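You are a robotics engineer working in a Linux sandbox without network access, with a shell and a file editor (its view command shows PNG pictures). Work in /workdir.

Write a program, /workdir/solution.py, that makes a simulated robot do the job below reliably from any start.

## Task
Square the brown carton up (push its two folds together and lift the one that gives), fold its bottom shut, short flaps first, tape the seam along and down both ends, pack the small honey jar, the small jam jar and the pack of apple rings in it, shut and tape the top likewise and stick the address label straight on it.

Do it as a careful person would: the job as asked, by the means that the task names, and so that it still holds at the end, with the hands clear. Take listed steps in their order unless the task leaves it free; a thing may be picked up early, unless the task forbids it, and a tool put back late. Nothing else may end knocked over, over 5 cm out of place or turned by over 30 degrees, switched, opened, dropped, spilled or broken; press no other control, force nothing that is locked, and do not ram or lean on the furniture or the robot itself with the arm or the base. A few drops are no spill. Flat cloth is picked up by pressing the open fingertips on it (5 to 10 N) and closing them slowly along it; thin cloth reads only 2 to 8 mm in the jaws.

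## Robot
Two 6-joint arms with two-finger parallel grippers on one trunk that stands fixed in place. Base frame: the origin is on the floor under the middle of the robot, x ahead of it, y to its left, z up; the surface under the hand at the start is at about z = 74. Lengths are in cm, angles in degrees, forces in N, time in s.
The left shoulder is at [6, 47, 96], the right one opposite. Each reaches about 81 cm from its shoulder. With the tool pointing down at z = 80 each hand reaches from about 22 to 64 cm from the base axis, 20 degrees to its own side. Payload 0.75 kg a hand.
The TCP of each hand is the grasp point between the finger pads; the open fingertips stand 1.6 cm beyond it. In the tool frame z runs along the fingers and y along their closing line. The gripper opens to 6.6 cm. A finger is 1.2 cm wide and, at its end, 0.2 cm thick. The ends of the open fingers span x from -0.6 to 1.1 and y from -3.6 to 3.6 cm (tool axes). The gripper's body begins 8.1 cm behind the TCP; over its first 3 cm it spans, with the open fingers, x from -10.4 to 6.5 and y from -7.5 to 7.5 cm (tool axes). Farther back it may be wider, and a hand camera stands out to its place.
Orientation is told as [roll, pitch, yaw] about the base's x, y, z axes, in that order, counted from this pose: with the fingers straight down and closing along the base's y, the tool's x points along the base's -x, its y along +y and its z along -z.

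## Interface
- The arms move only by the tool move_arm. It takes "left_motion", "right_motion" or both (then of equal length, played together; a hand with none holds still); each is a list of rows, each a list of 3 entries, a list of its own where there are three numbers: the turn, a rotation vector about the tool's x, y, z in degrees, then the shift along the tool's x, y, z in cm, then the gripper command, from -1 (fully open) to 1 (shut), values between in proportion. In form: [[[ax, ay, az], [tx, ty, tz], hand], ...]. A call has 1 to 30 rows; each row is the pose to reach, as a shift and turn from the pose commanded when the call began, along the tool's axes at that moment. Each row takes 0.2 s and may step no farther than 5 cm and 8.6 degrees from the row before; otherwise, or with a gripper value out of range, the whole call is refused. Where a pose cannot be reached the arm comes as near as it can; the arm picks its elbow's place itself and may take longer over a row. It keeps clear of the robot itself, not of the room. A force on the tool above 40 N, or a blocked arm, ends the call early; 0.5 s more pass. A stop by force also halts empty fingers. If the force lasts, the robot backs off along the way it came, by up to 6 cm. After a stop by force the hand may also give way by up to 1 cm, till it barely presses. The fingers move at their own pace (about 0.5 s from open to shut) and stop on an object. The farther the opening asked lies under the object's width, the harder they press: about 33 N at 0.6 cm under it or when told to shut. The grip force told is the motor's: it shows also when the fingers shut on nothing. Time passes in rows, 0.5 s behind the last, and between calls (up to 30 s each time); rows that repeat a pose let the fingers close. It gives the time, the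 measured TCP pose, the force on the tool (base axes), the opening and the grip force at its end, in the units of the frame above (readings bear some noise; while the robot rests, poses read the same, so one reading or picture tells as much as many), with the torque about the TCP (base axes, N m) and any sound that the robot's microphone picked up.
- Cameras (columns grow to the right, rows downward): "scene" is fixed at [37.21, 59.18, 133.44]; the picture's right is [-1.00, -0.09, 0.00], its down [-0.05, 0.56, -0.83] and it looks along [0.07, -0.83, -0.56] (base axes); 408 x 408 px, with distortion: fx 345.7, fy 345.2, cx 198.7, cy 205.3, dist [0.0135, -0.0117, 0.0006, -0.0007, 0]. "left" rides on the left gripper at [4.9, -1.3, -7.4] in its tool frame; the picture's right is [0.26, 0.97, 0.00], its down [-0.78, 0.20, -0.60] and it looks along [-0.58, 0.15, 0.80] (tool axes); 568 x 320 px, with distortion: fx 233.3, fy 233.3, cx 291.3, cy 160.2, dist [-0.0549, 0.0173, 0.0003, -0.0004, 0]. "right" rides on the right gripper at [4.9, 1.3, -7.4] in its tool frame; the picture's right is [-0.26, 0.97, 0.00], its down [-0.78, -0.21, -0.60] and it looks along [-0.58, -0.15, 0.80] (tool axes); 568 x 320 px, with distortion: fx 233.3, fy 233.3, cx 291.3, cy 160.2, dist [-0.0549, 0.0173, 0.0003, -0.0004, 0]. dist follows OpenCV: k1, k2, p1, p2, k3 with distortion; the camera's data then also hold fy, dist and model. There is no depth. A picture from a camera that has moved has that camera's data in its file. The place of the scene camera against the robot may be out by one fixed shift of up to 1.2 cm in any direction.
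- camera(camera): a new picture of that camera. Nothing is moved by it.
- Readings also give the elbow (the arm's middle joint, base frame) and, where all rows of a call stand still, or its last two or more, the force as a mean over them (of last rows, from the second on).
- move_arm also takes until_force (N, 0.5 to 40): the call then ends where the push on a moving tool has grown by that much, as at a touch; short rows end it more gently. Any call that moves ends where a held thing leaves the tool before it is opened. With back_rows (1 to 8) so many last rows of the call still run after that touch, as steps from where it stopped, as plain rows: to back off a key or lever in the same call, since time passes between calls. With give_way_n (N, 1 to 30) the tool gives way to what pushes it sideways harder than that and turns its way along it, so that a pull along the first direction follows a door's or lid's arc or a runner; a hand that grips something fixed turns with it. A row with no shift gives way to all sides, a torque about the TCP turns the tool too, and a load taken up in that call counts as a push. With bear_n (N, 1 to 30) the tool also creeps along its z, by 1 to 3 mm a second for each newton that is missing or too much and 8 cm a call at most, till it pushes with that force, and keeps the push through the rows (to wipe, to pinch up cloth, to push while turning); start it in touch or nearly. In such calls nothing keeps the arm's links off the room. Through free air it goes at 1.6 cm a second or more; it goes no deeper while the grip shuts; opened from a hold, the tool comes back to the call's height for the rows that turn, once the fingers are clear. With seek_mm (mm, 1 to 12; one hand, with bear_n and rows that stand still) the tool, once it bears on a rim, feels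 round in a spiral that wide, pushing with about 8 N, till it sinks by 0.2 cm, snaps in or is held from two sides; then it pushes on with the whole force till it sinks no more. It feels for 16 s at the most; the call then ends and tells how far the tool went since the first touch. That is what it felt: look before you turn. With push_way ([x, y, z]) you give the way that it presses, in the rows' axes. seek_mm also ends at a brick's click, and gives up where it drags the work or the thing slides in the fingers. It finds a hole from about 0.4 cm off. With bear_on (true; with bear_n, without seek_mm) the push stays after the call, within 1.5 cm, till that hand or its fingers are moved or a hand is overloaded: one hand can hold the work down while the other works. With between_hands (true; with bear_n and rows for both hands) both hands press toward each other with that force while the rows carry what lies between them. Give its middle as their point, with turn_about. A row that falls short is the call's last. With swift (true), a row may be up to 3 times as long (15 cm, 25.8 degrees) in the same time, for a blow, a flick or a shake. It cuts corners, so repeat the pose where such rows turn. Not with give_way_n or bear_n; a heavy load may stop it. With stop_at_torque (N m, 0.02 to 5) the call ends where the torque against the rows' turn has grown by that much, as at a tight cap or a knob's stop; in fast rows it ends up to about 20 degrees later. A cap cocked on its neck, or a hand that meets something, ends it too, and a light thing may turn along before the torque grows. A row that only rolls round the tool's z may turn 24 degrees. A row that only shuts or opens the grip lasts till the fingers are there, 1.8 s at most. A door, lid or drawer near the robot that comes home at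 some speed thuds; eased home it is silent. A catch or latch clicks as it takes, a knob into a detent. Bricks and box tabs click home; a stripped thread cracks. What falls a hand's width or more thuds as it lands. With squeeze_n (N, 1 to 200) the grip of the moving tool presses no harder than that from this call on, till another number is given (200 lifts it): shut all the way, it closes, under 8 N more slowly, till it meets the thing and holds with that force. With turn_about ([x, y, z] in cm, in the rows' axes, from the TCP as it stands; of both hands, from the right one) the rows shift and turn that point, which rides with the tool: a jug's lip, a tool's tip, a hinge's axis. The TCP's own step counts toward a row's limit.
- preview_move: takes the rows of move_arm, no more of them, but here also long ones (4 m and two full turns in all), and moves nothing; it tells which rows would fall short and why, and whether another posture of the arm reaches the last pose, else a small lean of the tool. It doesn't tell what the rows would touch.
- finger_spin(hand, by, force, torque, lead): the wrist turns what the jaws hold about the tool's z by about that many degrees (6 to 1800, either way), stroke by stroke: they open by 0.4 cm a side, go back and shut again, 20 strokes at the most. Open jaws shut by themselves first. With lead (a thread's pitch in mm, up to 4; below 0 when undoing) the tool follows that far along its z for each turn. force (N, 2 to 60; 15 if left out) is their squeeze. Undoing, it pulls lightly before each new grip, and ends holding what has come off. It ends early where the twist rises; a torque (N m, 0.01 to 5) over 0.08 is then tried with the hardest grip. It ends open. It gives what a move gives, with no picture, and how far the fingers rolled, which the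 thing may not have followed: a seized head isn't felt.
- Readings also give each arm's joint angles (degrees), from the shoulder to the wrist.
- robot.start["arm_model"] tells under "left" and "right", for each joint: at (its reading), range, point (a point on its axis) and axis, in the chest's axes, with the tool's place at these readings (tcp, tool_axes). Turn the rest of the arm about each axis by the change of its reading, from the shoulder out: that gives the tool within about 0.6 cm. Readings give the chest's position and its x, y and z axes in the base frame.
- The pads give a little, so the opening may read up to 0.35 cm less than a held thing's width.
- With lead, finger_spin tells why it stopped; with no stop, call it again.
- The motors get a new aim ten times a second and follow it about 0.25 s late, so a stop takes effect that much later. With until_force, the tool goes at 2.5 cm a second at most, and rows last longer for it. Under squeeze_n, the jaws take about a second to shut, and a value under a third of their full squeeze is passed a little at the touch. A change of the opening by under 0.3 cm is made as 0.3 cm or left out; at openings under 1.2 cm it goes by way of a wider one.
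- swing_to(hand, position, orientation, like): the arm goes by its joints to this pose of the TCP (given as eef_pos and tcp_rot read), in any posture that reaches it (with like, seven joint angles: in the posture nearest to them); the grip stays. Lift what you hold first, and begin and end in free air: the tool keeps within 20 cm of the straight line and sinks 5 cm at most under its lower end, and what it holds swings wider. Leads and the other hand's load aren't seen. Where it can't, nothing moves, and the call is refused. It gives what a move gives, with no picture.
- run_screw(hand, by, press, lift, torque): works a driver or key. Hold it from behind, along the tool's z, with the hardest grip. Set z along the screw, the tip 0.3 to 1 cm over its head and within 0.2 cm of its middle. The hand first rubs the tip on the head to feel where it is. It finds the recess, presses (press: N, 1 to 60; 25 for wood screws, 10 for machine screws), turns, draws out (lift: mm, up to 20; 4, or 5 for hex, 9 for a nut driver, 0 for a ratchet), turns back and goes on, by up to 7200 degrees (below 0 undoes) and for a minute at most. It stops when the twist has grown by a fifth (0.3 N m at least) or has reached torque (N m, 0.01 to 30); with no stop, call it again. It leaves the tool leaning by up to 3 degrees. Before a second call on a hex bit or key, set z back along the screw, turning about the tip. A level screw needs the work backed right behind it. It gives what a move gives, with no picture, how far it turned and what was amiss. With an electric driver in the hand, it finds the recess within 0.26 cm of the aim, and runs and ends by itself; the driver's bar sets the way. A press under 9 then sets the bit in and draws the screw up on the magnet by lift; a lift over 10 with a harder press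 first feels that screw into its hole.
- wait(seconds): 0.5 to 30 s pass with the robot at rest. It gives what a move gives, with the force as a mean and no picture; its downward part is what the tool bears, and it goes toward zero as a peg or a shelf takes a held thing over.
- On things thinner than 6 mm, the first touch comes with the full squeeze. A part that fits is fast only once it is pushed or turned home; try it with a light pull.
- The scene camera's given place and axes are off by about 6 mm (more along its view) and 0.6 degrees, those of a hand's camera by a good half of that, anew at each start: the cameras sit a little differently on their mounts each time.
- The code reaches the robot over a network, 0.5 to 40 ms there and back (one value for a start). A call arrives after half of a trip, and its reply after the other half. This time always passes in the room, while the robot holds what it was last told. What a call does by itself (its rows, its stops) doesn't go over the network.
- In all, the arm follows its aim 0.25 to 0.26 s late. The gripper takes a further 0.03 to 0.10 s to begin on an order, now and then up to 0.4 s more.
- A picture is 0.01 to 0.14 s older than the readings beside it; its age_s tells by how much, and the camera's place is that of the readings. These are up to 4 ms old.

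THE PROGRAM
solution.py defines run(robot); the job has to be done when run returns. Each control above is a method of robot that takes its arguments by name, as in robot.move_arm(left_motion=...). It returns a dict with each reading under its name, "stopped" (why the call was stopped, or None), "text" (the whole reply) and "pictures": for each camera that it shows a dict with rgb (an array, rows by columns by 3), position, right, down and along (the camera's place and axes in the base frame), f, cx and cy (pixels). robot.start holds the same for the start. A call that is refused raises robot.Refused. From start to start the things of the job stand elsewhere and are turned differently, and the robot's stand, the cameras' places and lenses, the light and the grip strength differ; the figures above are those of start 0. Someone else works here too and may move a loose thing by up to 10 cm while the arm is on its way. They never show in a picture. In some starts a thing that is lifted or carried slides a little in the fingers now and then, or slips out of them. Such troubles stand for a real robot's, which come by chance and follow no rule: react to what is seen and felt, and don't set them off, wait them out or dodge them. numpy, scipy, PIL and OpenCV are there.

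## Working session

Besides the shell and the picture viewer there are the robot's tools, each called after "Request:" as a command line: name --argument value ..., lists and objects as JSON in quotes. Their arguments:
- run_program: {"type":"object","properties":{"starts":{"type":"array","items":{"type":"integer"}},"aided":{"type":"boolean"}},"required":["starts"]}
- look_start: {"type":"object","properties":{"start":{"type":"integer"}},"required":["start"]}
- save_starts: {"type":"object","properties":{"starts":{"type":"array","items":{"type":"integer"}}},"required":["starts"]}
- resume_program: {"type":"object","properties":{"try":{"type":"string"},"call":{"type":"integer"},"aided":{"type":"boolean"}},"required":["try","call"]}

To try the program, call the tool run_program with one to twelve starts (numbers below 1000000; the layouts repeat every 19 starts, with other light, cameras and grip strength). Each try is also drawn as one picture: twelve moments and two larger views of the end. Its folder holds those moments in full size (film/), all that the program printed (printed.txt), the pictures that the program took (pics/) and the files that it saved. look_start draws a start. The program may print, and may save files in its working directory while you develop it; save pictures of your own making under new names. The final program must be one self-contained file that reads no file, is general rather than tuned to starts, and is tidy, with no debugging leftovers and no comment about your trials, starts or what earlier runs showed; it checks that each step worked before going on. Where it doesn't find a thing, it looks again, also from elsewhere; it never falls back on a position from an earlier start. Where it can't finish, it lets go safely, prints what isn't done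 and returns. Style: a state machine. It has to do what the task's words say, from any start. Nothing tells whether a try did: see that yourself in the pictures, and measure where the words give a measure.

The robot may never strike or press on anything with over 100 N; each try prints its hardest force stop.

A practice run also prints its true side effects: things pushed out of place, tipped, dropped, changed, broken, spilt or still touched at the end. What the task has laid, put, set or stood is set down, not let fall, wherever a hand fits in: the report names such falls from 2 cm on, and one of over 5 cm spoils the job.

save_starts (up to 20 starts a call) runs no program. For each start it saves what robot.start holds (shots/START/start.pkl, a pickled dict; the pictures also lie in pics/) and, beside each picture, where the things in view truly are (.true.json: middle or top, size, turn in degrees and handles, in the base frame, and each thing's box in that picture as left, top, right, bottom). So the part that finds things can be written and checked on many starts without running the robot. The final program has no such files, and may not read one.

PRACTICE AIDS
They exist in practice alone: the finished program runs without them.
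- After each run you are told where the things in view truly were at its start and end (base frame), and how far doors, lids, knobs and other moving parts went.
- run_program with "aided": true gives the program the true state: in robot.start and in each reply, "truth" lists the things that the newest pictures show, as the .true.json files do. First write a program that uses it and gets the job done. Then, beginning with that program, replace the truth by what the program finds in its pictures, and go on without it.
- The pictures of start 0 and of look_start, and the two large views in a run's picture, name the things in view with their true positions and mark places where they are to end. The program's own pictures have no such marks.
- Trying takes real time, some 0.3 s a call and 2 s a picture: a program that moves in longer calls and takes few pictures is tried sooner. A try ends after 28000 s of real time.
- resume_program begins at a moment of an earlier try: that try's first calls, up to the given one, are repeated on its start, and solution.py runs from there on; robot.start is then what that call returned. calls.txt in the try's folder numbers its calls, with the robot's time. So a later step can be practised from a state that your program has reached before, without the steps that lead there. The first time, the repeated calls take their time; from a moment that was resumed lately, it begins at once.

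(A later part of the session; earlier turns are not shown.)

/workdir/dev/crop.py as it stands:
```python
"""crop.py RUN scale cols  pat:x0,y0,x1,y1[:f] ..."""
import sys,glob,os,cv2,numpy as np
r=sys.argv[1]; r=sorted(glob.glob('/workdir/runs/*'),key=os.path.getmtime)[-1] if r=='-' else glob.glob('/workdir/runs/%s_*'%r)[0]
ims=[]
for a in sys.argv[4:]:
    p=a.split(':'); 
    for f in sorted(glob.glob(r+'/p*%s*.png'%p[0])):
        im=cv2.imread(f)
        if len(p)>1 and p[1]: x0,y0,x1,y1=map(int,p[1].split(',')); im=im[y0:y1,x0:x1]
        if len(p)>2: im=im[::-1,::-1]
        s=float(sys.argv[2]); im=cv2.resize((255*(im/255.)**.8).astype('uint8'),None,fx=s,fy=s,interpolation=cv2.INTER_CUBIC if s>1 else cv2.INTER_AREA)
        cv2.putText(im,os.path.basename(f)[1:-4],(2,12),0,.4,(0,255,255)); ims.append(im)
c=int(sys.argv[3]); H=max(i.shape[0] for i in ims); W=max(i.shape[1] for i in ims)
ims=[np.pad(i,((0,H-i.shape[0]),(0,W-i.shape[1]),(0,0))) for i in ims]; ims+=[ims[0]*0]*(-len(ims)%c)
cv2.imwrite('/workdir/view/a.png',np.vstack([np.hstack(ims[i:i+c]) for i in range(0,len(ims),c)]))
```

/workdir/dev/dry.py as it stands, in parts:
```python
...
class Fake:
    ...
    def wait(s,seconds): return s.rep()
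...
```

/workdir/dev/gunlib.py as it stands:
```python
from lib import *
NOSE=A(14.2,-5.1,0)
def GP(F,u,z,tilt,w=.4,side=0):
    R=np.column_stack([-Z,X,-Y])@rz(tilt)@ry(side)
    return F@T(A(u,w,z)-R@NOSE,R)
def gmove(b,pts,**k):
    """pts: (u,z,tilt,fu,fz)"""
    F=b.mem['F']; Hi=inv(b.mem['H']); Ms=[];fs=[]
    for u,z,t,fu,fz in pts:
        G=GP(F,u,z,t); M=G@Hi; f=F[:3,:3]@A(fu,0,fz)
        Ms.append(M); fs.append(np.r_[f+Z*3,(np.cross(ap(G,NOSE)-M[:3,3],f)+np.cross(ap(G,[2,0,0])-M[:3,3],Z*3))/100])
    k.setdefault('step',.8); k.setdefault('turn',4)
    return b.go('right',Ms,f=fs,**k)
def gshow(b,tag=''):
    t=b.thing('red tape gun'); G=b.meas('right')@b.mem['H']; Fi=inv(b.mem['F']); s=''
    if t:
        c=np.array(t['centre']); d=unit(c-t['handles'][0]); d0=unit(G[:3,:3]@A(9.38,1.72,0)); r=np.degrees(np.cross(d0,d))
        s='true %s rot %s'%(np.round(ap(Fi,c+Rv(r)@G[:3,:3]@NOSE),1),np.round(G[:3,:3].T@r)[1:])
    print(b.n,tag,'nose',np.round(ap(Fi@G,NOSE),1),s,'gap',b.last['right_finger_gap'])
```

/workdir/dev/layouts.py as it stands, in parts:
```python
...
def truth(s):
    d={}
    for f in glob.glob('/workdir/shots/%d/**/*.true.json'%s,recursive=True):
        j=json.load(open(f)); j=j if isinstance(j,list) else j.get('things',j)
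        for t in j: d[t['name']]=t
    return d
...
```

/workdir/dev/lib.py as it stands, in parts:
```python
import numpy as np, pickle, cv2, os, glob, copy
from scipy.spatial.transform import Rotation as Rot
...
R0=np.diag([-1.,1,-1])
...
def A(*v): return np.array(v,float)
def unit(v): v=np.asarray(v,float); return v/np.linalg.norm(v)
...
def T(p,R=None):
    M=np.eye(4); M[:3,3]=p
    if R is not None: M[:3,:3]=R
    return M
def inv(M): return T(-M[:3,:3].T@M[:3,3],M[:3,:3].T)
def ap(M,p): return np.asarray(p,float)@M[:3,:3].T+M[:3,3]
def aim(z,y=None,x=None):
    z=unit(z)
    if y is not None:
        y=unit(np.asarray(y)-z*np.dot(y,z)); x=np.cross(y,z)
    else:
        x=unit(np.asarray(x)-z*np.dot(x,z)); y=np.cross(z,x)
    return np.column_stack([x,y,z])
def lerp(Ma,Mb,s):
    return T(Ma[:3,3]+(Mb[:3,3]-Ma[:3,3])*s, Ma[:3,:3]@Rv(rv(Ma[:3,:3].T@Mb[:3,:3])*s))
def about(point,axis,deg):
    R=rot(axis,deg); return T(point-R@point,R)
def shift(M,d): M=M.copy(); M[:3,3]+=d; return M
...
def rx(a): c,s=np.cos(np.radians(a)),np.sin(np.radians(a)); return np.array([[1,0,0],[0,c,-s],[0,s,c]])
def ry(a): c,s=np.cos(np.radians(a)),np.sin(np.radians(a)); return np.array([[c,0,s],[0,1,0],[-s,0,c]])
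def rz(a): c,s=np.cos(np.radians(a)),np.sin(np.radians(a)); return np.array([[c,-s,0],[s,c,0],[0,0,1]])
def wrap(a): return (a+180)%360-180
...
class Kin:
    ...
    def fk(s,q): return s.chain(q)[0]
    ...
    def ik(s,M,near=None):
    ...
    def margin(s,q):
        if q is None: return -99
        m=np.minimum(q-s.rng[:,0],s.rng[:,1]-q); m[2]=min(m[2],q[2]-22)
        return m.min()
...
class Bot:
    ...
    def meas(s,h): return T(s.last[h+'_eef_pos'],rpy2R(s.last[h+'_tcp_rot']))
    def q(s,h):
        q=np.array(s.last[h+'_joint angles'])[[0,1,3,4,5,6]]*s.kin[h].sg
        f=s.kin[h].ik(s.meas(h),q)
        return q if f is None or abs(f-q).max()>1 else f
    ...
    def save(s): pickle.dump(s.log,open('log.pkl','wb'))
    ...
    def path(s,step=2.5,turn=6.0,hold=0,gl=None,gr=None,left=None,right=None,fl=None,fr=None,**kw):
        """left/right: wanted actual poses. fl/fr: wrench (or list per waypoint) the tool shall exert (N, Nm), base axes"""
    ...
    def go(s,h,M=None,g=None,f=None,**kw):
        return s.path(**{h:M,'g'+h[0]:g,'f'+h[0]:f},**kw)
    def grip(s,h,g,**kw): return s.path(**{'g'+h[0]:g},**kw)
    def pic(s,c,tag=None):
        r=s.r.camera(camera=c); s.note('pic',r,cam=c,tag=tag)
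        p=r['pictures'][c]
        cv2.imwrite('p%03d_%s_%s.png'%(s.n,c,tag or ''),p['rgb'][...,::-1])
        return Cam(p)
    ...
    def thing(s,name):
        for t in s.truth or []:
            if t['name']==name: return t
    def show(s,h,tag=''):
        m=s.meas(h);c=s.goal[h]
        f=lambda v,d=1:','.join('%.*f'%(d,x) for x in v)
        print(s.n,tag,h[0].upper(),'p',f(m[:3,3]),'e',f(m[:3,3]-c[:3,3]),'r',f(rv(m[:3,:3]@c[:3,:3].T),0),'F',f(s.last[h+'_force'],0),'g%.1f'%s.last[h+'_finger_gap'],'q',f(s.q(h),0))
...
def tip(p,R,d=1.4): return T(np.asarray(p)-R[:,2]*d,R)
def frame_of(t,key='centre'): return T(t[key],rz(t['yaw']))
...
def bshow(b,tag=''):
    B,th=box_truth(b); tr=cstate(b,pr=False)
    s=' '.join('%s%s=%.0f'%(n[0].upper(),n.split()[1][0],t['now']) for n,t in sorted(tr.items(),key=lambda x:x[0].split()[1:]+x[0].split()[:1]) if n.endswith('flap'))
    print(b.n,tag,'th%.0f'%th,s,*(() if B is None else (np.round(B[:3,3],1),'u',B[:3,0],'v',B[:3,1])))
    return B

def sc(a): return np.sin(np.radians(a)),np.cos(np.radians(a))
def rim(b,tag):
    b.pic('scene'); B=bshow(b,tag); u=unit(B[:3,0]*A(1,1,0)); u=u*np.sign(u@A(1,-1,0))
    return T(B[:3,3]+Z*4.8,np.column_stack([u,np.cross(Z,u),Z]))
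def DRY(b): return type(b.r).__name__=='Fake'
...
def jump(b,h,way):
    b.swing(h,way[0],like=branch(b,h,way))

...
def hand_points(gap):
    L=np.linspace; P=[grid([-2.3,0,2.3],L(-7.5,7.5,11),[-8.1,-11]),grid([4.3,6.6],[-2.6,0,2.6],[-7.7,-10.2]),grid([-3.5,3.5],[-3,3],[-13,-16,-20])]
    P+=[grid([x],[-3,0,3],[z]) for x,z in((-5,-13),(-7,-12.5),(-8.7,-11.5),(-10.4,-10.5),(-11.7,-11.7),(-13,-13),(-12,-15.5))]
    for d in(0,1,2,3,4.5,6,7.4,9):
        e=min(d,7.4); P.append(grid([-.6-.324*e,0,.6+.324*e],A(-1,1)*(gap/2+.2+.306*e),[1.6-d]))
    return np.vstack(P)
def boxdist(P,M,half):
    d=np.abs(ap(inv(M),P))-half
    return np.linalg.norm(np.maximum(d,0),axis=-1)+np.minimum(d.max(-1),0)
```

View /workdir/view/a.png

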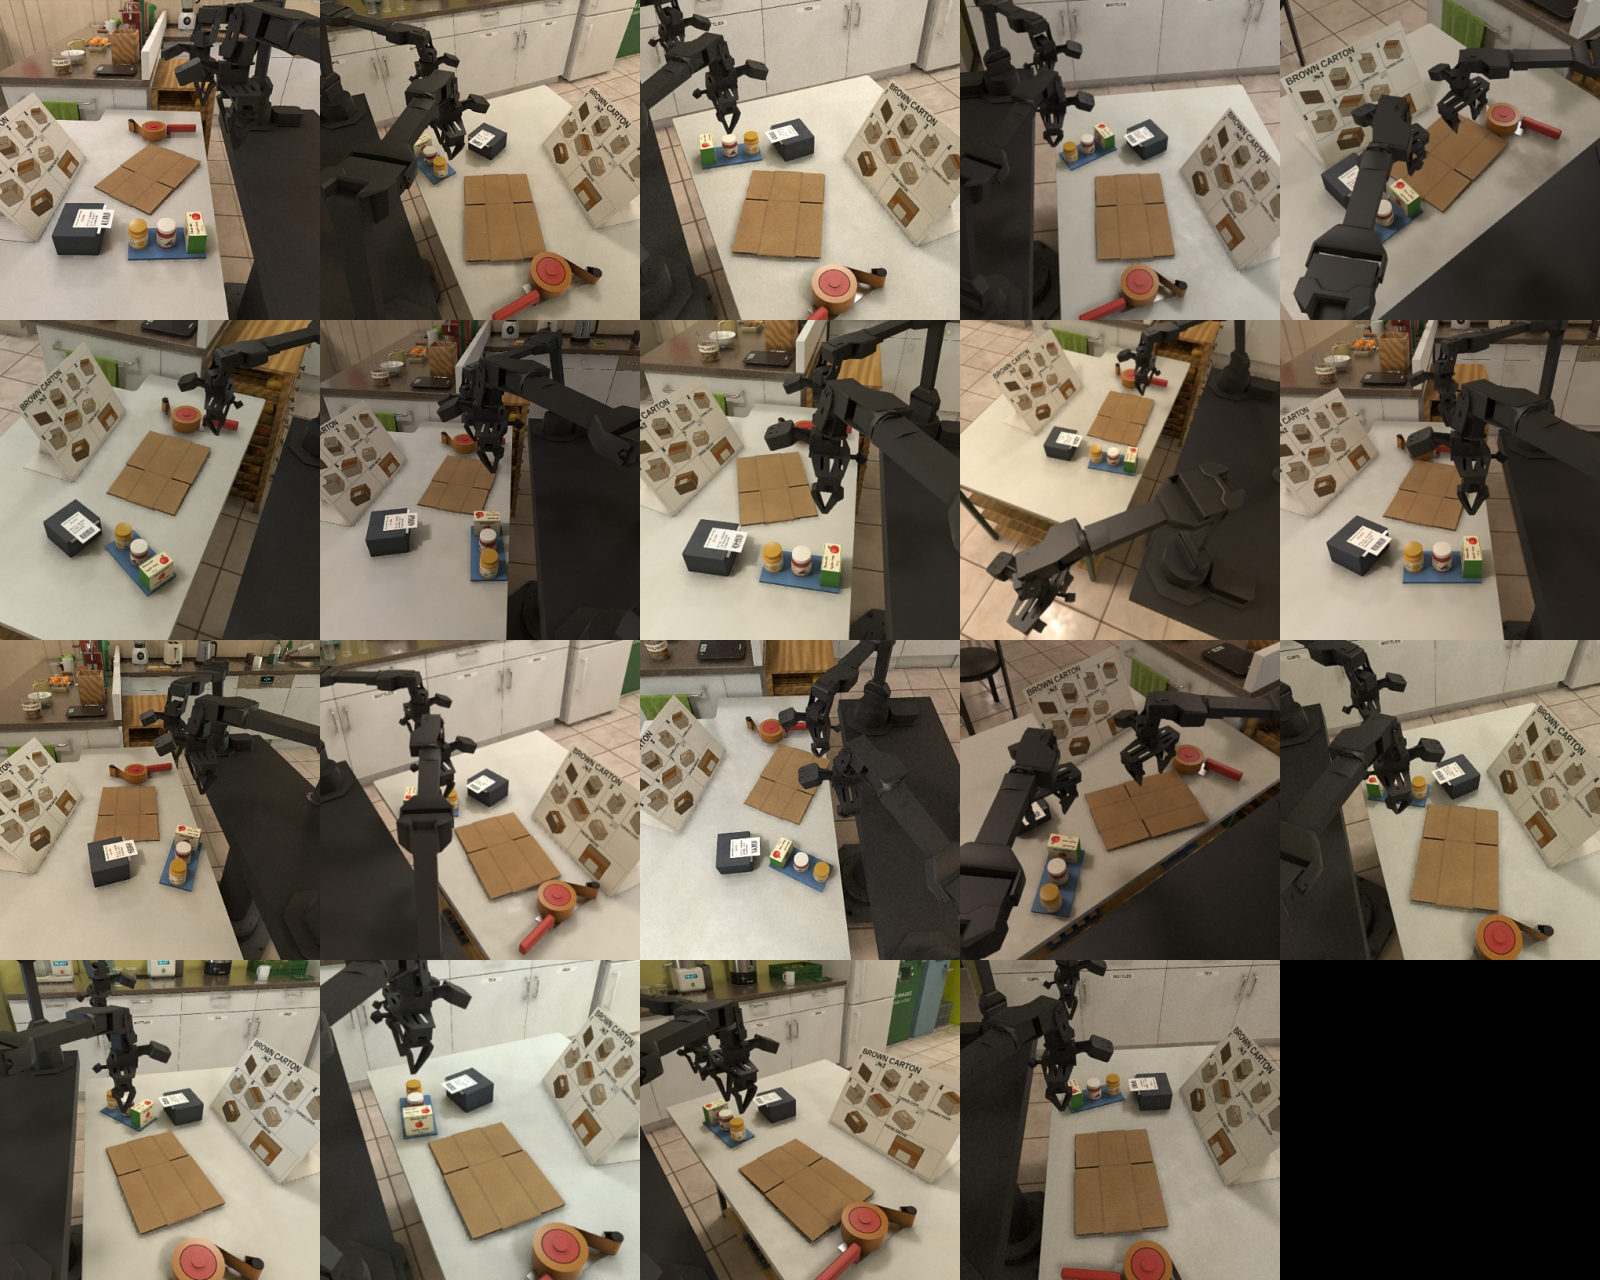

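```bash
cd /workdir; cat > solution.py <<'E'
import sys; sys.path.insert(0,'/workdir/dev')
from lib import *
def run(robot):
    b=Bot(robot,('050',157))
    try: main(b)
    finally: b.save()
GOODS={'small honey jar':(6.8,(-4.6,3.8,0,-4,11)),'small jam jar':(6.8,(-3.7,-1.9,8,12,10.5)),'pack of apple rings':(7,(2.7,1.1,-7,0,-4.4))}
HP=hand_points(6.6)
def grasp(top,az,lean,depth): return T(top,rz(az))@tip(A(0,0,-depth),ry(lean)@R0,1.6)
def main(b):
    F=rim(b,'up')
    if DRY(b): F=T([38.9,-17.3,83.8],rz(-127))
    az=np.degrees(np.arctan2(F[1,0],F[0,0])); H=tip(A(0,-7.175,4),aim(-Z,x=X),1.6); c1=A(39,-17,83.8)
    way=[T(F[:3,3]+(c1-F[:3,3])*s+Z*.3,rz(az+(-45-az)*s))@H for s in np.linspace(0,1,5)]
    b.go('left',shift(b.goal['left'],A(-3,15,16))); b.go('right',shift(b.goal['right'],Z*16))
    jump(b,'right',[shift(F@H,Z*14),F@H]+way); b.go('right',F@H,g=-.6); b.grip('right',1,hold=4)
    b.go('right',way+[T(c1,rz(-45))@H],step=1.5,turn=4); b.grip('right',-.3,hold=2); b.go('right',shift(b.goal['right'],Z*14)); F=rim(b,'turned')
    if DRY(b): F=T(c1,rz(-45))
    tr={t['name']:t for t in b.truth}; left=dict(GOODS)
    for name,(hgt,slot) in GOODS.items():
        t=tr[name]; del left[name]; pack='pack' in name; top=np.array(t['centre'])+Z*hgt/2
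        obs=[(F@T([0,0,-1.3]),A(10.35,7.35,8.5),0),(frame_of(tr['address label'])@T([0,2,-3.7]),A(5.5,7,3.8),0)]+[(frame_of(tr[n]),A(3,1.25,2.5) if 'pack' in n else A(1.5,1.5,2.4),1) for n in left]
        def fit(h,M,cap=1.5):
            k=b.kin[h]; q=k.ik(M)
            if q is None or k.margin(q)<5 or abs(q[4])<15: return -9
            P=ap(M,HP); return min([cap]+[boxdist(P,O,hf).min()-r for O,hf,r in obs])+min(k.margin(q),30)/200
        azs=np.arange(-180,180,20); best=None
        picks={l:max((fit('left',grasp(top,a,l,3)),a) for a in([t['yaw'],t['yaw']+180] if pack else azs)) for l in(0,-12,12,-24,24)}
        for x in np.arange(30.5,52,2):
          for y in np.arange(-10,3,2):
            p=A(x,y,74+hgt); room=min(boxdist(p-Z*3,O,hf)-r for O,hf,r in obs+[(frame_of(tr['farm goods board'])@T(Z*3),A(5,10,3),0)])-(4.6 if pack else 2.5)
            if room<1 or room>5: continue
            Rs={a:fit('right',grasp(p,a,slot[3],2.2)) for a in azs}
            if max(Rs.values())<0: continue
            for l,(s0,a0) in picks.items():
                if s0<0: continue
                for a in azs:
                    ar=max([a,wrap(a+180)] if pack else azs,key=Rs.get); s=[s0,fit('left',grasp(p,a,l,3)),Rs[ar],room]
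                    s=min(s)+.1*np.minimum(s,2).sum()-abs(l)/200
                    if best is None or s>best[0]: best=s,p,l,a0,a,ar
        s,p,l,a0,a1,ar=best; print(name,'DRY' if DRY(b) else '',best)
        M0,M1=grasp(top,a0,l,3),grasp(p,a1,l,3); up=lambda M,d: M@T([0,0,-d])
        mid=[grasp(top+Z*10,a0,l,3)]
        qa,qb=[b.kin['left'].ik(up(M,10)) for M in(M0,M1)]; carry=[b.kin['left'].fk(qa+(qb-qa)*s) for s in np.linspace(0,1,7)]
        jump(b,'left',[up(M0,16),M0]+carry+[M1]); b.go('left',up(M0,7),g=-1); b.pic('left','pre'); b.go('left',M0,step=1.5); b.go('left',g=1,hold=6,squeeze_n=8 if pack else 15); b.show('left')
        b.go('left',carry+[shift(M1,Z*1.5)],f=Z*1.5); b.go('left',shift(M1,-Z*.3),f=0,step=.5); b.grip('left',-1,hold=3); b.go('left',[up(M1,12),shift(up(M1,16),Y*22)]); b.pic('scene','relay'); t=b.thing(name); print(t['centre'],t['yaw'],t['tilt'],p)
        if not DRY(b): p=np.array(t['centre'])+Z*hgt/2
        M2=grasp(p,ar,slot[3],2.2); u,w,yaw,lean,tilt=slot
        S=F@T([u,w,-9.05+abs(sc(tilt)[0])*2.4],rz(yaw+90)@rx(tilt))@grasp(Z*hgt,0,lean,2.2); S0=F@grasp(A(u/2,w/2,9.5+hgt),yaw+90,lean,2.2)
        lift=T(M2[:3,3]+Z*18-Y*3.5-X*2,M2[:3,:3])
        jump(b,'right',[lift,M2,lift,S0,S]); b.go('right',shift(M2,Z*7),g=-1); b.pic('right','pre'); b.go('right',M2,step=1.5); b.go('right',g=1,hold=6,squeeze_n=8 if pack else 15); b.show('right')
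        b.go('right',[shift(M2,Z*7),lift,S0],f=Z*1.5); b.pic('right','over'); b.go('right',[lerp(shift(S0,-Z*12),shift(S,Z*6),.7),shift(S,Z*2)],step=1.5); b.pic('right','in')
        b.go('right',shift(S,-Z*.3),f=0,step=.5); b.show('right'); b.pic('right','down'); t=b.thing(name); print(ap(inv(F),t['centre']),t['tilt'])
        b.grip('right',1-(b.last['right_finger_gap']+1.2)/3.3,hold=3); b.go('right',[up(S,4),up(S,14),shift(S0,A(-4,-10,4))],step=1.5); b.pic('scene','packed'); bshow(b)
    b.pic('right','all')
    for n in GOODS:
        t=b.thing(n)
        if t: print(n,ap(inv(F),t['centre']),t['tilt'])
E
time python dev/dry.py 050 157 | tail -30
```

```text
dry ok, t=461
small honey jar DRY (np.float64(2.2649810538687705), array([34.5,  2. , 80.8]), 0, np.int64(20), np.int64(60), np.int64(-20))
small jam jar DRY (np.float64(2.2684245430609145), array([34.5,  2. , 80.8]), 0, np.int64(40), np.int64(60), np.int64(160))
pack of apple rings DRY (np.float64(2.2907711160048727), array([30.5,  2. , 81. ]), 0, -74.0, np.int64(-180), np.int64(-180))
real	0m1.752s
user	0m1.642s
sys	0m0.108s
```

Request:
resume_program --try "050_start18" --call 157 --aided true

```text
start 18: the program ran to its end; ended at 479 s after 84 calls; force stops 1, the hardest at 40 N; side effects: none; picture: runs/051_start18/film.png
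truly, at the start (base frame, cm): brown carton middle [45.4, -8.2, 74.2], turned -89.0 degrees; small honey jar middle [47.6, 20.8, 78.2], turned -74.0 degrees; brown carton inside top [41.2, -8.2, 81.3], turned -89.0 degrees; small jam jar middle [40.6, 18.8, 78.2], turned -74.0 degrees; pack of apple rings middle [33.5, 16.8, 78.3], turned -74.0 degrees; address label middle [57.8, 16.5, 81.5], turned -90.0 degrees; brown carton left bottom flap middle [37.3, -5.2, 74.8], turned to 0.0 degrees (shut 90.0, open 0.0); brown carton front bottom flap middle [37.0, -8.3, 74.2], turned to 0.0 degrees (shut 90.0, open 0.0); brown carton back bottom flap middle [37.1, -22.2, 75.1], turned to 0.0 degrees (shut 90.0, open 0.0); brown carton left wall middle [45.3, -5.2, 74.8], turned to 2.0 degrees (shut 90.0, open 0.0); brown carton right bottom flap middle [37.5, -25.3, 74.4], turned to -0.0 degrees (shut 90.0, open 0.0); brown carton back wall middle [45.5, -22.2, 75.1], turned to 178.0 degrees (shut 90.0, open 0.0); farm goods board middle [40.6, 18.8, 74.4], turned -74.0 degrees; brown carton right wall middle [45.5, -25.2, 74.4], turned to 2.0 degrees (shut 90.0, open 0.0); brown carton left top flap middle [53.3, -5.1, 74.8], turned to 0.0 degrees (shut 90.0, open 0.0); brown carton front top flap middle [53.8, -8.1, 74.2], turned to 0.0 degrees (shut 90.0, open 0.0)
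truly, at the end (base frame, cm): brown carton middle [44.1, -12.1, 79.0], turned -44.0 degrees; small honey jar middle [38.3, -11.9, 78.1], turned 34.0 degrees; small jam jar middle [35.6, -16.3, 78.1], turned -160.0 degrees; pack of apple rings middle [42.1, -18.3, 78.2], turned 39.0 degrees; address label middle [57.8, 16.5, 81.5], turned -90.0 degrees; brown carton back top flap middle [34.2, -22.4, 87.4], turned to 0.9 degrees (shut 90.0, open 0.0); brown carton right top flap middle [46.4, -24.3, 87.0], turned to 0.0 degrees (shut 90.0, open 0.0); brown carton front top flap middle [44.0, -12.1, 87.4], turned to 1.5 degrees (shut 90.0, open 0.0); farm goods board middle [40.6, 18.8, 74.4], turned -74.0 degrees; brown carton left top flap middle [31.8, -10.2, 87.0], turned to -0.0 degrees (shut 90.0, open 0.0); brown carton back wall middle [34.1, -22.5, 79.0], turned to 90.4 degrees (shut 90.0, open 0.0); brown carton right wall middle [46.4, -24.4, 79.0], turned to 89.6 degrees (shut 90.0, open 0.0); brown carton right bottom flap middle [43.8, -21.9, 74.6], turned to 89.8 degrees (shut 90.0, open 0.0); brown carton left wall middle [31.8, -10.2, 79.0], turned to 89.6 degrees (shut 90.0, open 0.0); brown carton front bottom flap middle [41.6, -14.6, 74.2], turned to 90.2 degrees (shut 90.0, open 0.0); brown carton left bottom flap middle [34.4, -12.7, 74.6], turned to 89.8 degrees (shut 90.0, open 0.0)
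truly, parts that move: brown carton left bottom flap turns from 90 (shut) to 0 (open) degrees: 0 at the start, 0 to 90 on the way, 89.8 at the end; brown carton front bottom flap turns from 90 (shut) to 0 (open) degrees: 0 at the start, 0 to 90.3 on the way, 90.2 at the end; brown carton back bottom flap turns from 90 (shut) to 0 (open) degrees: 0 at the start, 0 to 90.3 on the way, 90.2 at the end; brown carton left wall turns from 90 (shut) to 0 (open) degrees: 2 at the start, 2 to 89.6 on the way, 89.6 at the end; brown carton right bottom flap turns from 90 (shut) to 0 (open) degrees: -0 at the start, -0 to 90 on the way, 89.8 at the end; brown carton back wall turns from 90 (shut) to 0 (open) degrees: 178 at the start, 90 to 178 on the way, 90.4 at the end; brown carton right wall turns from 90 (shut) to 0 (open) degrees: 2 at the start, 2 to 90 on the way, 89.6 at the end; brown carton left top flap turns from 90 (shut) to 0 (open) degrees: 0 at the start, 0 to 0 on the way, -0 at the end
158 up th90 Fb=90 Lb=90 Rb=90 Bt=0 Ft=0 Lt=-0 Rt=0 [ 38.9 -17.3  79. ] u [-0.61 -0.8   0.  ] v [0. 0. 1.]
167 turned th90 Bb=90 Lb=90 Bt=1 Ft=0 Lt=-0 Rt=0 [ 39.1 -17.3  79. ] u [ 0.72 -0.7  -0.  ] v [0. 0. 1.]
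small honey jar  (np.float64(2.265028496477791), array([34.5,  2. , 80.8]), 0, np.int64(20), np.int64(60), np.int64(-20))
172  L p 47.5,20.8,79.7 e -0.1,0.0,-0.5 r 0,0,-0 F 2,-2,1 g4.9 q -32,39,82,0,59,-52
[34.7, 1.6, 77.4] -34.0 0 [34.5  2.  80.8]
182  R p 34.5,1.6,79.8 e -0.1,-0.1,-0.4 r -0,0,-0 F -1,-2,3 g4.9 q 61,54,54,-4,72,82
187  R p 39.1,-12.3,80.8 e -0.1,-0.0,-0.2 r -0,0,0 F 1,-1,5 g4.9 q 42,35,90,14,54,-12
[-3.82  3.26 -5.4 ] 12
191  th90 Bb=90 Rb=90 Bt=1 Ft=-0 Lt=-0 Rt=0 [ 39.1 -17.3  79. ] u [ 0.72 -0.7   0.  ] v [0. 0. 1.]
small jam jar  (np.float64(2.268471985669935), array([34.5,  2. , 80.8]), 0, np.int64(40), np.int64(60), np.int64(160))
196  L p 40.5,18.8,80.1 e -0.1,0.0,-0.1 r 0,-0,0 F 7,-6,0 g4.9 q -39,32,96,0,52,-80
[34.6, 1.8, 77.4] -55.0 0 [34.5  2.  80.8]
206  R p 34.0,2.0,80.0 e -0.2,0.1,-0.2 r -0,0,0 F -1,-4,1 g4.9 q 64,53,56,-12,71,-92
211  R p 36.5,-16.3,81.4 e 0.3,0.2,0.4 r 1,-1,-0 F 1,1,10 g4.9 q 42,36,87,8,70,-17
[-2.62 -1.43 -4.9 ] 8
215  th90 Bb=90 Rb=90 Bt=1 Ft=2 Lt=-0 Rt=0 [ 39.1 -17.3  79. ] u [ 0.72 -0.7   0.  ] v [0. 0. 1.]
pack of apple rings  (np.float64(2.2907711160048727), array([30.5,  2. , 81. ]), 0, -74.0, np.int64(-180), np.int64(-180))
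220  L p 33.3,16.9,80.2 e -0.2,0.1,-0.2 r 0,0,0 F -1,2,2 g4.5 q -48,26,106,0,48,26
[30.9, 1.7, 77.5] 179.0 0 [30.5  2.  81. ]
230  R p 30.9,1.7,80.3 e -0.0,-0.0,-0.1 r -0,-0,0 F 2,4,-1 g4.5 q 63,50,61,-0,70,-117
236  R p 41.6,-18.1,81.0 e 0.1,-0.1,-0.0 r -0,-0,0 F 0,-0,4 g4.5 q 41,33,92,-6,55,5
[ 2.94  1.31 -5.6 ] 8
240  th90 Bb=90 Fb=90 Rb=90 Bt=1 Ft=2 Lt=-0 Rt=0 [ 39.1 -17.3  79. ] u [ 0.72 -0.7   0.  ] v [0. 0. 1.]
small honey jar [-4.31  3.33 -5.7 ] 0
small jam jar [-3.19 -1.7  -5.7 ] 0
pack of apple rings [ 2.87  1.39 -5.6 ] 8
```

```bash
cd /workdir; cp solution.py dev/exp_pack.py
ls runs/051_start18/p*_{left,right}*.png | xargs -n1 basename | tr '\n' ' '; python dev/crop.py 051 .9 3 left_pre right_pre right_over right_down right_all
```

```text
p170_left_pre.png p180_right_pre.png p184_right_over.png p186_right_in.png p188_right_down.png p194_left_pre.png p204_right_pre.png p208_right_over.png p210_right_in.png p212_right_down.png p218_left_pre.png p228_right_pre.png p233_right_over.png p235_right_in.png p237_right_down.png p241_right_all.png 
```

View /workdir/view/a.png

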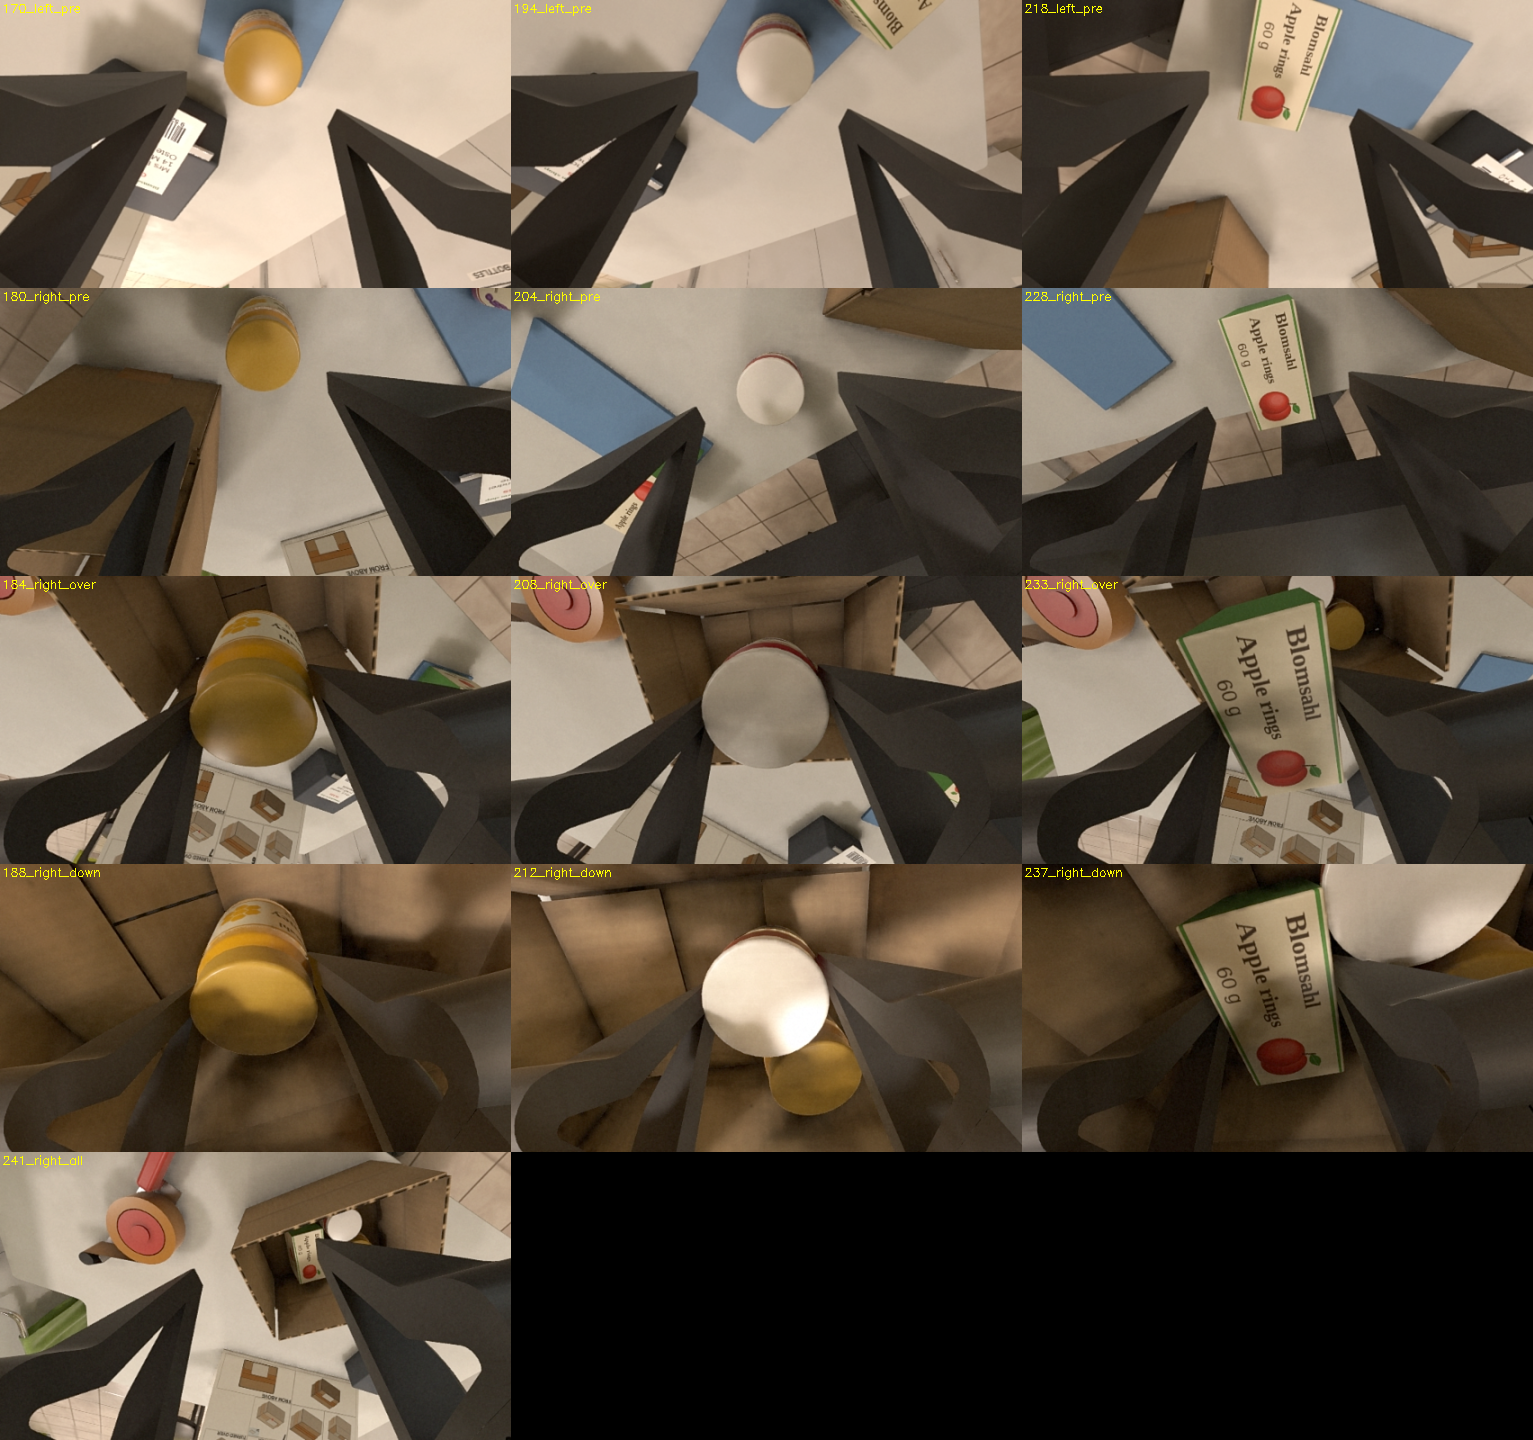

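```bash
cd /workdir; python - <<'E'
import cv2,numpy as np,glob,json
a=cv2.imread('runs/051_start18/film.png'); print(a.shape)
p=[cv2.imread('runs/051_start18/p170_left_pre.png')[60:260,60:280],cv2.imread('runs/051_start18/p218_left_pre.png')[100:300,348:568],cv2.imread('runs/051_start18/p241_right_all.png')[::-1,::-1][0:110,150:350]]
s=cv2.imread(glob.glob('shots/16/pics/000_scene.png')[0])[110:210,160:290]
s2=cv2.imread(glob.glob('shots/0/pics/000_scene.png')[0])[240:340,50:180]
R=lambda i:cv2.resize(i,(int(i.shape[1]*360/i.shape[0]),360),interpolation=cv2.INTER_CUBIC)
r1=np.hstack([R(p[0]),R(p[1]),R(s)]); r2=np.hstack([R(p[2]),R(s2)]); W=max(r1.shape[1],r2.shape[1])
cv2.imwrite('view/a.png',np.vstack([np.pad(r,((0,0),(0,W-r.shape[1]),(0,0))) for r in(r1,r2)]))
import sys; sys.path.insert(0,'dev')
from layouts import truth
for s in range(19):
    d=truth(s)
    if 'label feeder' in d: print(s,d['label feeder'],d['address label']); break
E
```

```text
(1000, 1280, 3)
1 {'name': 'label feeder', 'centre': [57.0, 10.6, 77.7], 'size': [12.0, 11.8, 7.5], 'yaw': -63.0, 'tilt': 0, 'foot_top_z': [74.0, 81.5], 'box': [161, 118, 252, 214]} {'name': 'address label', 'centre': [53.9, 9.0, 81.5], 'size': [6.4, 9.6, 0.0], 'yaw': -63.0, 'tilt': 0, 'foot_top_z': [81.4, 81.6], 'box': [169, 136, 217, 192]}
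```

View /workdir/view/a.png

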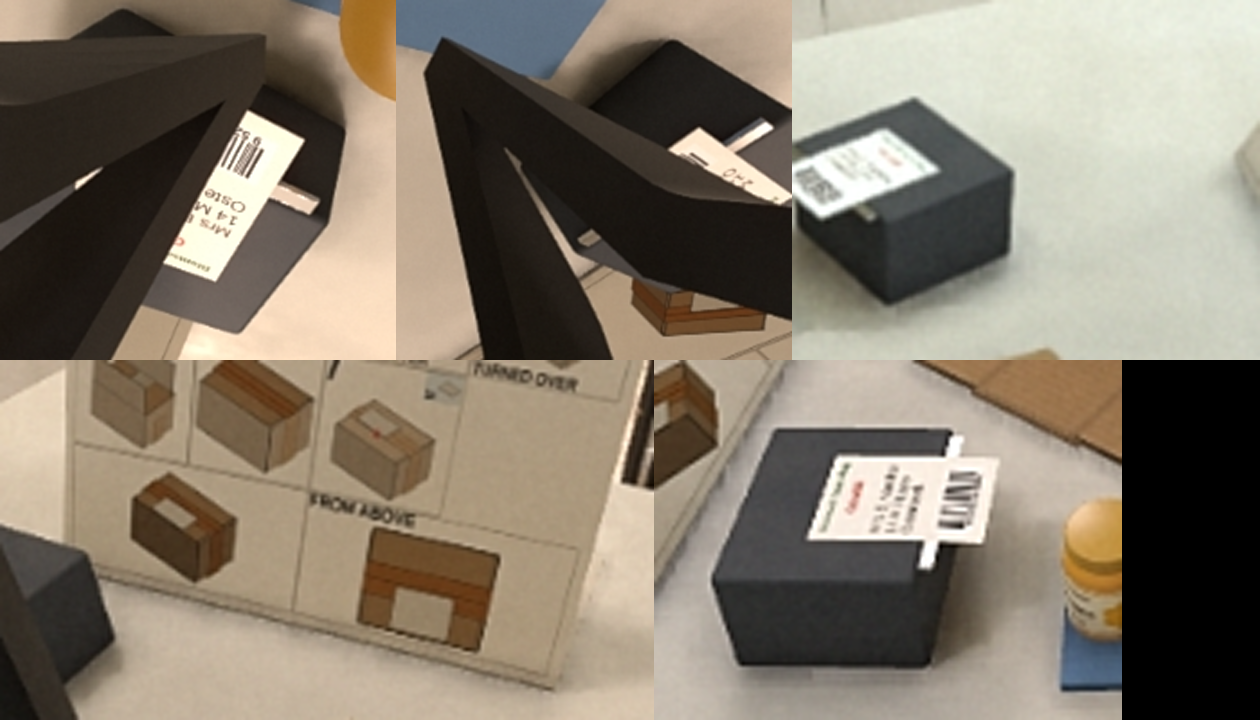

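View /workdir/runs/051_start18/film.png

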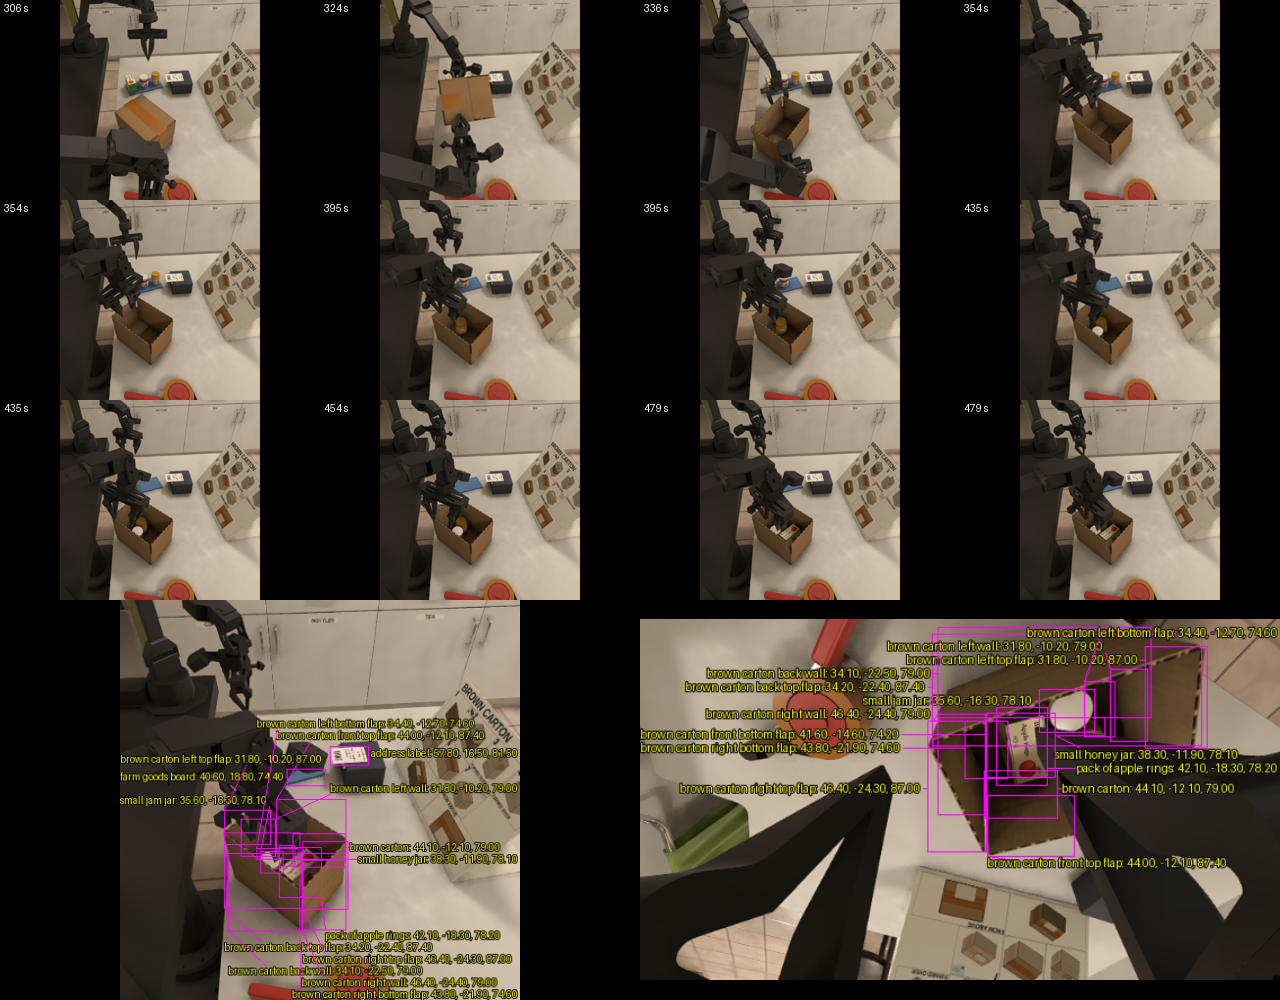

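```bash
cd /workdir; cat > solution.py <<'E'
import sys; sys.path.insert(0,'/workdir/dev')
from gunlib import *
def run(robot):
    b=Bot(robot,('051',241))
    try: main(b)
    finally: b.save()
def hook(F,sg,f,d=2.2):
    t=np.interp(f,[30,100],[50,0]); s,k=sc(f); out=X*sg; m=sc(max(t+17,f))
    E=out*10-Z*.38+7.15*(-out*s+Z*k)+(out*k+Z*s)*.35
    return F@tip(E+d*(out*m[0]-Z*m[1])+(out*k+Z*s)*.2,aim(-Z*sc(t)[1]+out*sc(t)[0],x=-Y),1.6)
def long(b,h,F):
    sg=1 if h=='left' else -1; out=Y*sg; a=F[:3,:3]@unit(A(sg,-sg,0))
    def P(f):
        ga=np.interp(f,[42,58,80],[0,16,32]); d=2.2; s,k=sc(f)
        p=ap(F,A(-3.5*sg,7*sg,0)+7.15*(-out*s+Z*k)+(out*k+Z*s)*.35); R=aim(-Z*sc(ga)[0]+a*sc(ga)[1],x=-Z-a)
        return T(p-R@A(.6+d*.33,0,1.6-d),R)
    jump(b,h,[shift(P(0),-a*5+Z*12),P(0),P(82)])
    b.go(h,[shift(P(0),-a*5+Z*4),shift(P(0),Z*1.2)],g=1); b.go(h,P(0),f=-Z*8,step=.5); f0=0
    for f in (48,66,82):
        an=np.linspace(f0,f,int((f-f0)/4)+2)[1:]
        b.go(h,[P(x) for x in an],f=[-Z*np.interp(x,[30,70],[11,6])-F[:3,1]*sg*2*sc(x)[1] for x in an],step=.5); bshow(b,'at %d'%f); f0=f
    if h=='left': b.go('right',[shift(b.goal['right'],Z*10),shift(b.goal['right'],A(0,-12,16))],f=0)
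    b.wait(4)
    b.go(h,[shift(P(x),Z*1.5) for x in(66,48,30)]+[shift(P(30),Z*4-a*8),shift(P(30),Z*12-a*12)],f=0,step=1.5)
def main(b):
    b.go('right',g=1,squeeze_n=200); b.go('left',g=1,squeeze_n=200)
    for sg in (1,-1):
        F=rim(b,'hook')
        b.go('right',[shift(hook(F,sg,0),Z*8),shift(hook(F,sg,0),Z*1)],g=1)
        b.go('right',hook(F,sg,0),f=-Z*7,step=.5); f0=0
        for f in (55,104):
            an=np.linspace(f0,f,int((f-f0)/6)+2)[1:]
            b.go('right',[hook(F,sg,a) for a in an],f=[-Z*np.interp(a,[10,40],[7,3])-F[:3,0]*sg*2*sc(a)[1] for a in an],step=.5); bshow(b,'at %d'%f); f0=f
        b.wait(3); b.go('right',shift(b.goal['right'],Z*13),f=0)
    F=rim(b,'shorts')
    R=aim(-Z*sc(18)[1]-X*sc(18)[0],x=-Y); yo=R[:,1]*np.sign(R[2,1])*3.4
    W=lambda z,u=-5: F@tip(A(u,-2.5,z)-yo,R,1.6)
    b.go('right',[W(11),W(4.5)],g=-1); b.go('right',W(-.1,-4.6),f=-Z*5,step=.5); bshow(b,'W2')
    long(b,'left',F); F=rim(b,'far'); long(b,'right',F); F=rim(b,'near')
    jump(b,'right',[T([38,-44,100],R0)]); b.pic('right','find'); G=frame_of(b.thing('red tape gun')); n,v=G[:3,0],G[:3,1]; k=b.kin['right']
    RL=F[:3,:3]@aim(-Z*1.3+X,x=-Z)
    Hd=lambda f: tip(ap(F,[-6,0,5.1*sc(f)[1]+.35*sc(f)[0]]),RL,1.6); gg=lambda f: 1-(2*(7-5.1*sc(f)[0]+.35*sc(f)[1])-.4)/3.3
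    jump(b,'left',[shift(Hd(45),Z*12),Hd(90)])
    b.go('left',[shift(Hd(45),Z*7),shift(Hd(45),Z*1)],g=-1); b.go('left',Hd(45),f=-Z*8,step=.5); bshow(b,'touch')
    an=(55,65,75,90)
    b.go('left',[Hd(f) for f in an],g=[max(-1,gg(f)) for f in an],f=[-Z*np.interp(f,[45,90],[9,19]) for f in an],step=.4); b.show('left')
    F=b.mem['F']=rim(b,'held')
    P=ap(G,[-4.4,-1.72,0]); P[2]=76; M=tip(P,aim(-Z,x=n),1.6); q=k.ik(M); q[5]=np.clip(q[5],-172,172); M=k.fk(q)
    b.go('right',[k.fk(np.r_[k.ik(shift(M,Z*14))[:5],q[5]*s]) for s in(.3,.6,1)],g=-.3,turn=8)
    b.go('right',[M@T([0,0,-2]),M],step=1.5); b.grip('right',1,hold=4)
    H=inv(b.meas('right'))@G
    b.go('right',[shift(M,Z*13+n*4),shift(M,Z*25+n*6)],step=1,f=Z*3)
    M2=b.goal['right']; b.go('right',about(M2[:3,3],v,-25)@M2)
    b.mem['H']=about(A(0,0,1.2),-Y,55)@H; b.mem['G']=G; b.mem['M']=M
    q0=b.q('right'); q1=k.ik(GP(F,17,8,0)@inv(b.mem['H']))
    b.go('right',[k.fk(q0+(q1-q0)*s) for s in np.linspace(0,1,7)[1:]],turn=8); b.pic('scene','ready'); gshow(b,'ready'); b.pic('right','ready')
    RL=F[:3,:3]@aim(unit(A(1,-1,0))-Z,x=-Z); S=lambda z: tip(ap(F,[-2,5.5,z]),RL,1.6)
    gmove(b,[(14,3,-40,0,0),(13,-3.5,-62,0,0)],step=1.5); gshow(b,'pre')
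    gmove(b,[(11.5,-3.5,-62,0,0),(11.5,-3.5,-62,-6,0)],step=.4,hold=3); b.pic('scene','wall'); gshow(b,'wall')
    gmove(b,[(11.5,-2,-68,-5,4),(11.5,.5,-68,-5,4)],step=.5); gshow(b,'up')
    nu=lambda: ap(inv(F)@b.meas('right')@b.mem['H'],NOSE)[0]
    u0=nu()
    for z in(1.3,2,2.7,3.4):
        gmove(b,[(11.3,z,-65,-5,4)],step=.5)
        if nu()<u0-.6: break
    gmove(b,[(10.3,2.2,-45,-5,1),(9.3,1.7,-25,-4,-4),(7,1.5,-10,-3,-7),(2,1.5,-10,-3,-9)],step=.5); b.pic('scene','top'); gshow(b,'top')
    b.go('left',shift(b.goal['left'],Z*4),f=0,step=1)
    b.go('left',[S(4),S(1.2)],g=1); b.go('left',S(.6),f=-Z*12,step=.5); bshow(b,'side')
    gmove(b,[(-4,1.5,0,-2,-8),(-9.5,1.5,25,-1,-5)],step=.5); gshow(b,'end'); b.pic('scene','end')
    gmove(b,[(-11,1.2,45,-1,-4),(-11.5,.3,60,2,-3)],step=.5); gshow(b,'corner')
    gmove(b,[(-11.5,-2,66,4,-2),(-11.5,-4.5,66,4,-2)],step=.5); gshow(b,'down'); bshow(b); b.pic('scene','down')
    gmove(b,[(-10.35-max(1.15,2.3*sc(t)[1]-1.3*sc(t)[0]),-5,t,3,-2) for t in(55,45,35,25)],step=.5); gshow(b,'cut')
    gmove(b,[(-16,-5,20,0,0),(-18,8,0,0,0)],step=1.5)
    b.go('left',[S(5),shift(S(15),Y*10)],f=0); bshow(b)
    gmove(b,[(-10,14,0,0,0),(20,14,0,0,0)],step=2.5)
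    arc=lambda a: shift(M,n*(19.7-19.7*sc(a)[1]+2.9*sc(a)[0])+Z*(19.7*sc(a)[0]+2.9*sc(a)[1]-2.9))
    q0=b.q('right'); q1=k.ik(shift(arc(56),Z*6))
    b.go('right',[k.fk(q0+(q1-q0)*s) for s in np.linspace(0,1,7)[1:]],turn=8)
    b.go('right',[arc(a) for a in(56,48,40,32,24,16,8,0)],f=[Z*a/20 for a in(56,48,40,32,24,16,8,0)],step=1)
    b.grip('right',-.3,hold=2); b.go('right',shift(M,Z*14)); rim(b,'done')
E
time python dev/dry.py 051 241 | tail -30
```

```text
DRY FAIL [68] RuntimeError('unreachable left [ 36.86 -11.81  89.24] [ -62.44   43.43   64.5  -179.21  -31.74  177.77]')
/workdir/dev/lib.py:262: UserWarning: Gimbal lock detected. Setting third angle to zero since it is not possible to uniquely determine all angles.
  b.swing(h,way[0],like=branch(b,h,way))
/workdir/dev/dry.py:32: UserWarning: Gimbal lock detected. Setting third angle to zero since it is not possible to uniquely determine all angles.
  s.put(hand,T(position,rpy2R(orientation)),0*MID,s.q[hand] if like is None else np.array(like)[[0,1,3,4,5,6]]*s.k[hand].sg); return s.rep()

real	0m0.841s
user	0m0.891s
sys	0m0.112s
```

```bash
cd /workdir; python - <<'E'
s=open('solution.py').read()
s=s.replace("jump(b,'left',[shift(Hd(45),Z*12),Hd(90)])","jump(b,'left',[shift(Hd(45),Z*12),Hd(90),tip(ap(F,[-2,5.5,4]),F[:3,:3]@aim(unit(A(1,-1,0))-Z,x=-Z),1.6),tip(ap(F,[-2,15,15]),F[:3,:3]@aim(unit(A(1,-1,0))-Z,x=-Z),1.6)])")
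open('solution.py','w').write(s)
E
sed -i 's/^import numpy as np, pickle/import warnings; warnings.simplefilter("ignore")\nimport numpy as np, pickle/' dev/lib.py
V=1 python dev/dry.py 051 241 | grep -E "DRY|dry| [LR] p"
```

```text
dry ok, t=649
285  L p 33.4,-10.1,79.3 e -0.7,2.3,-6.2 r 6,3,1 F 1,-1,-1 g6.6 q -69,52,64,24,38,-41
```

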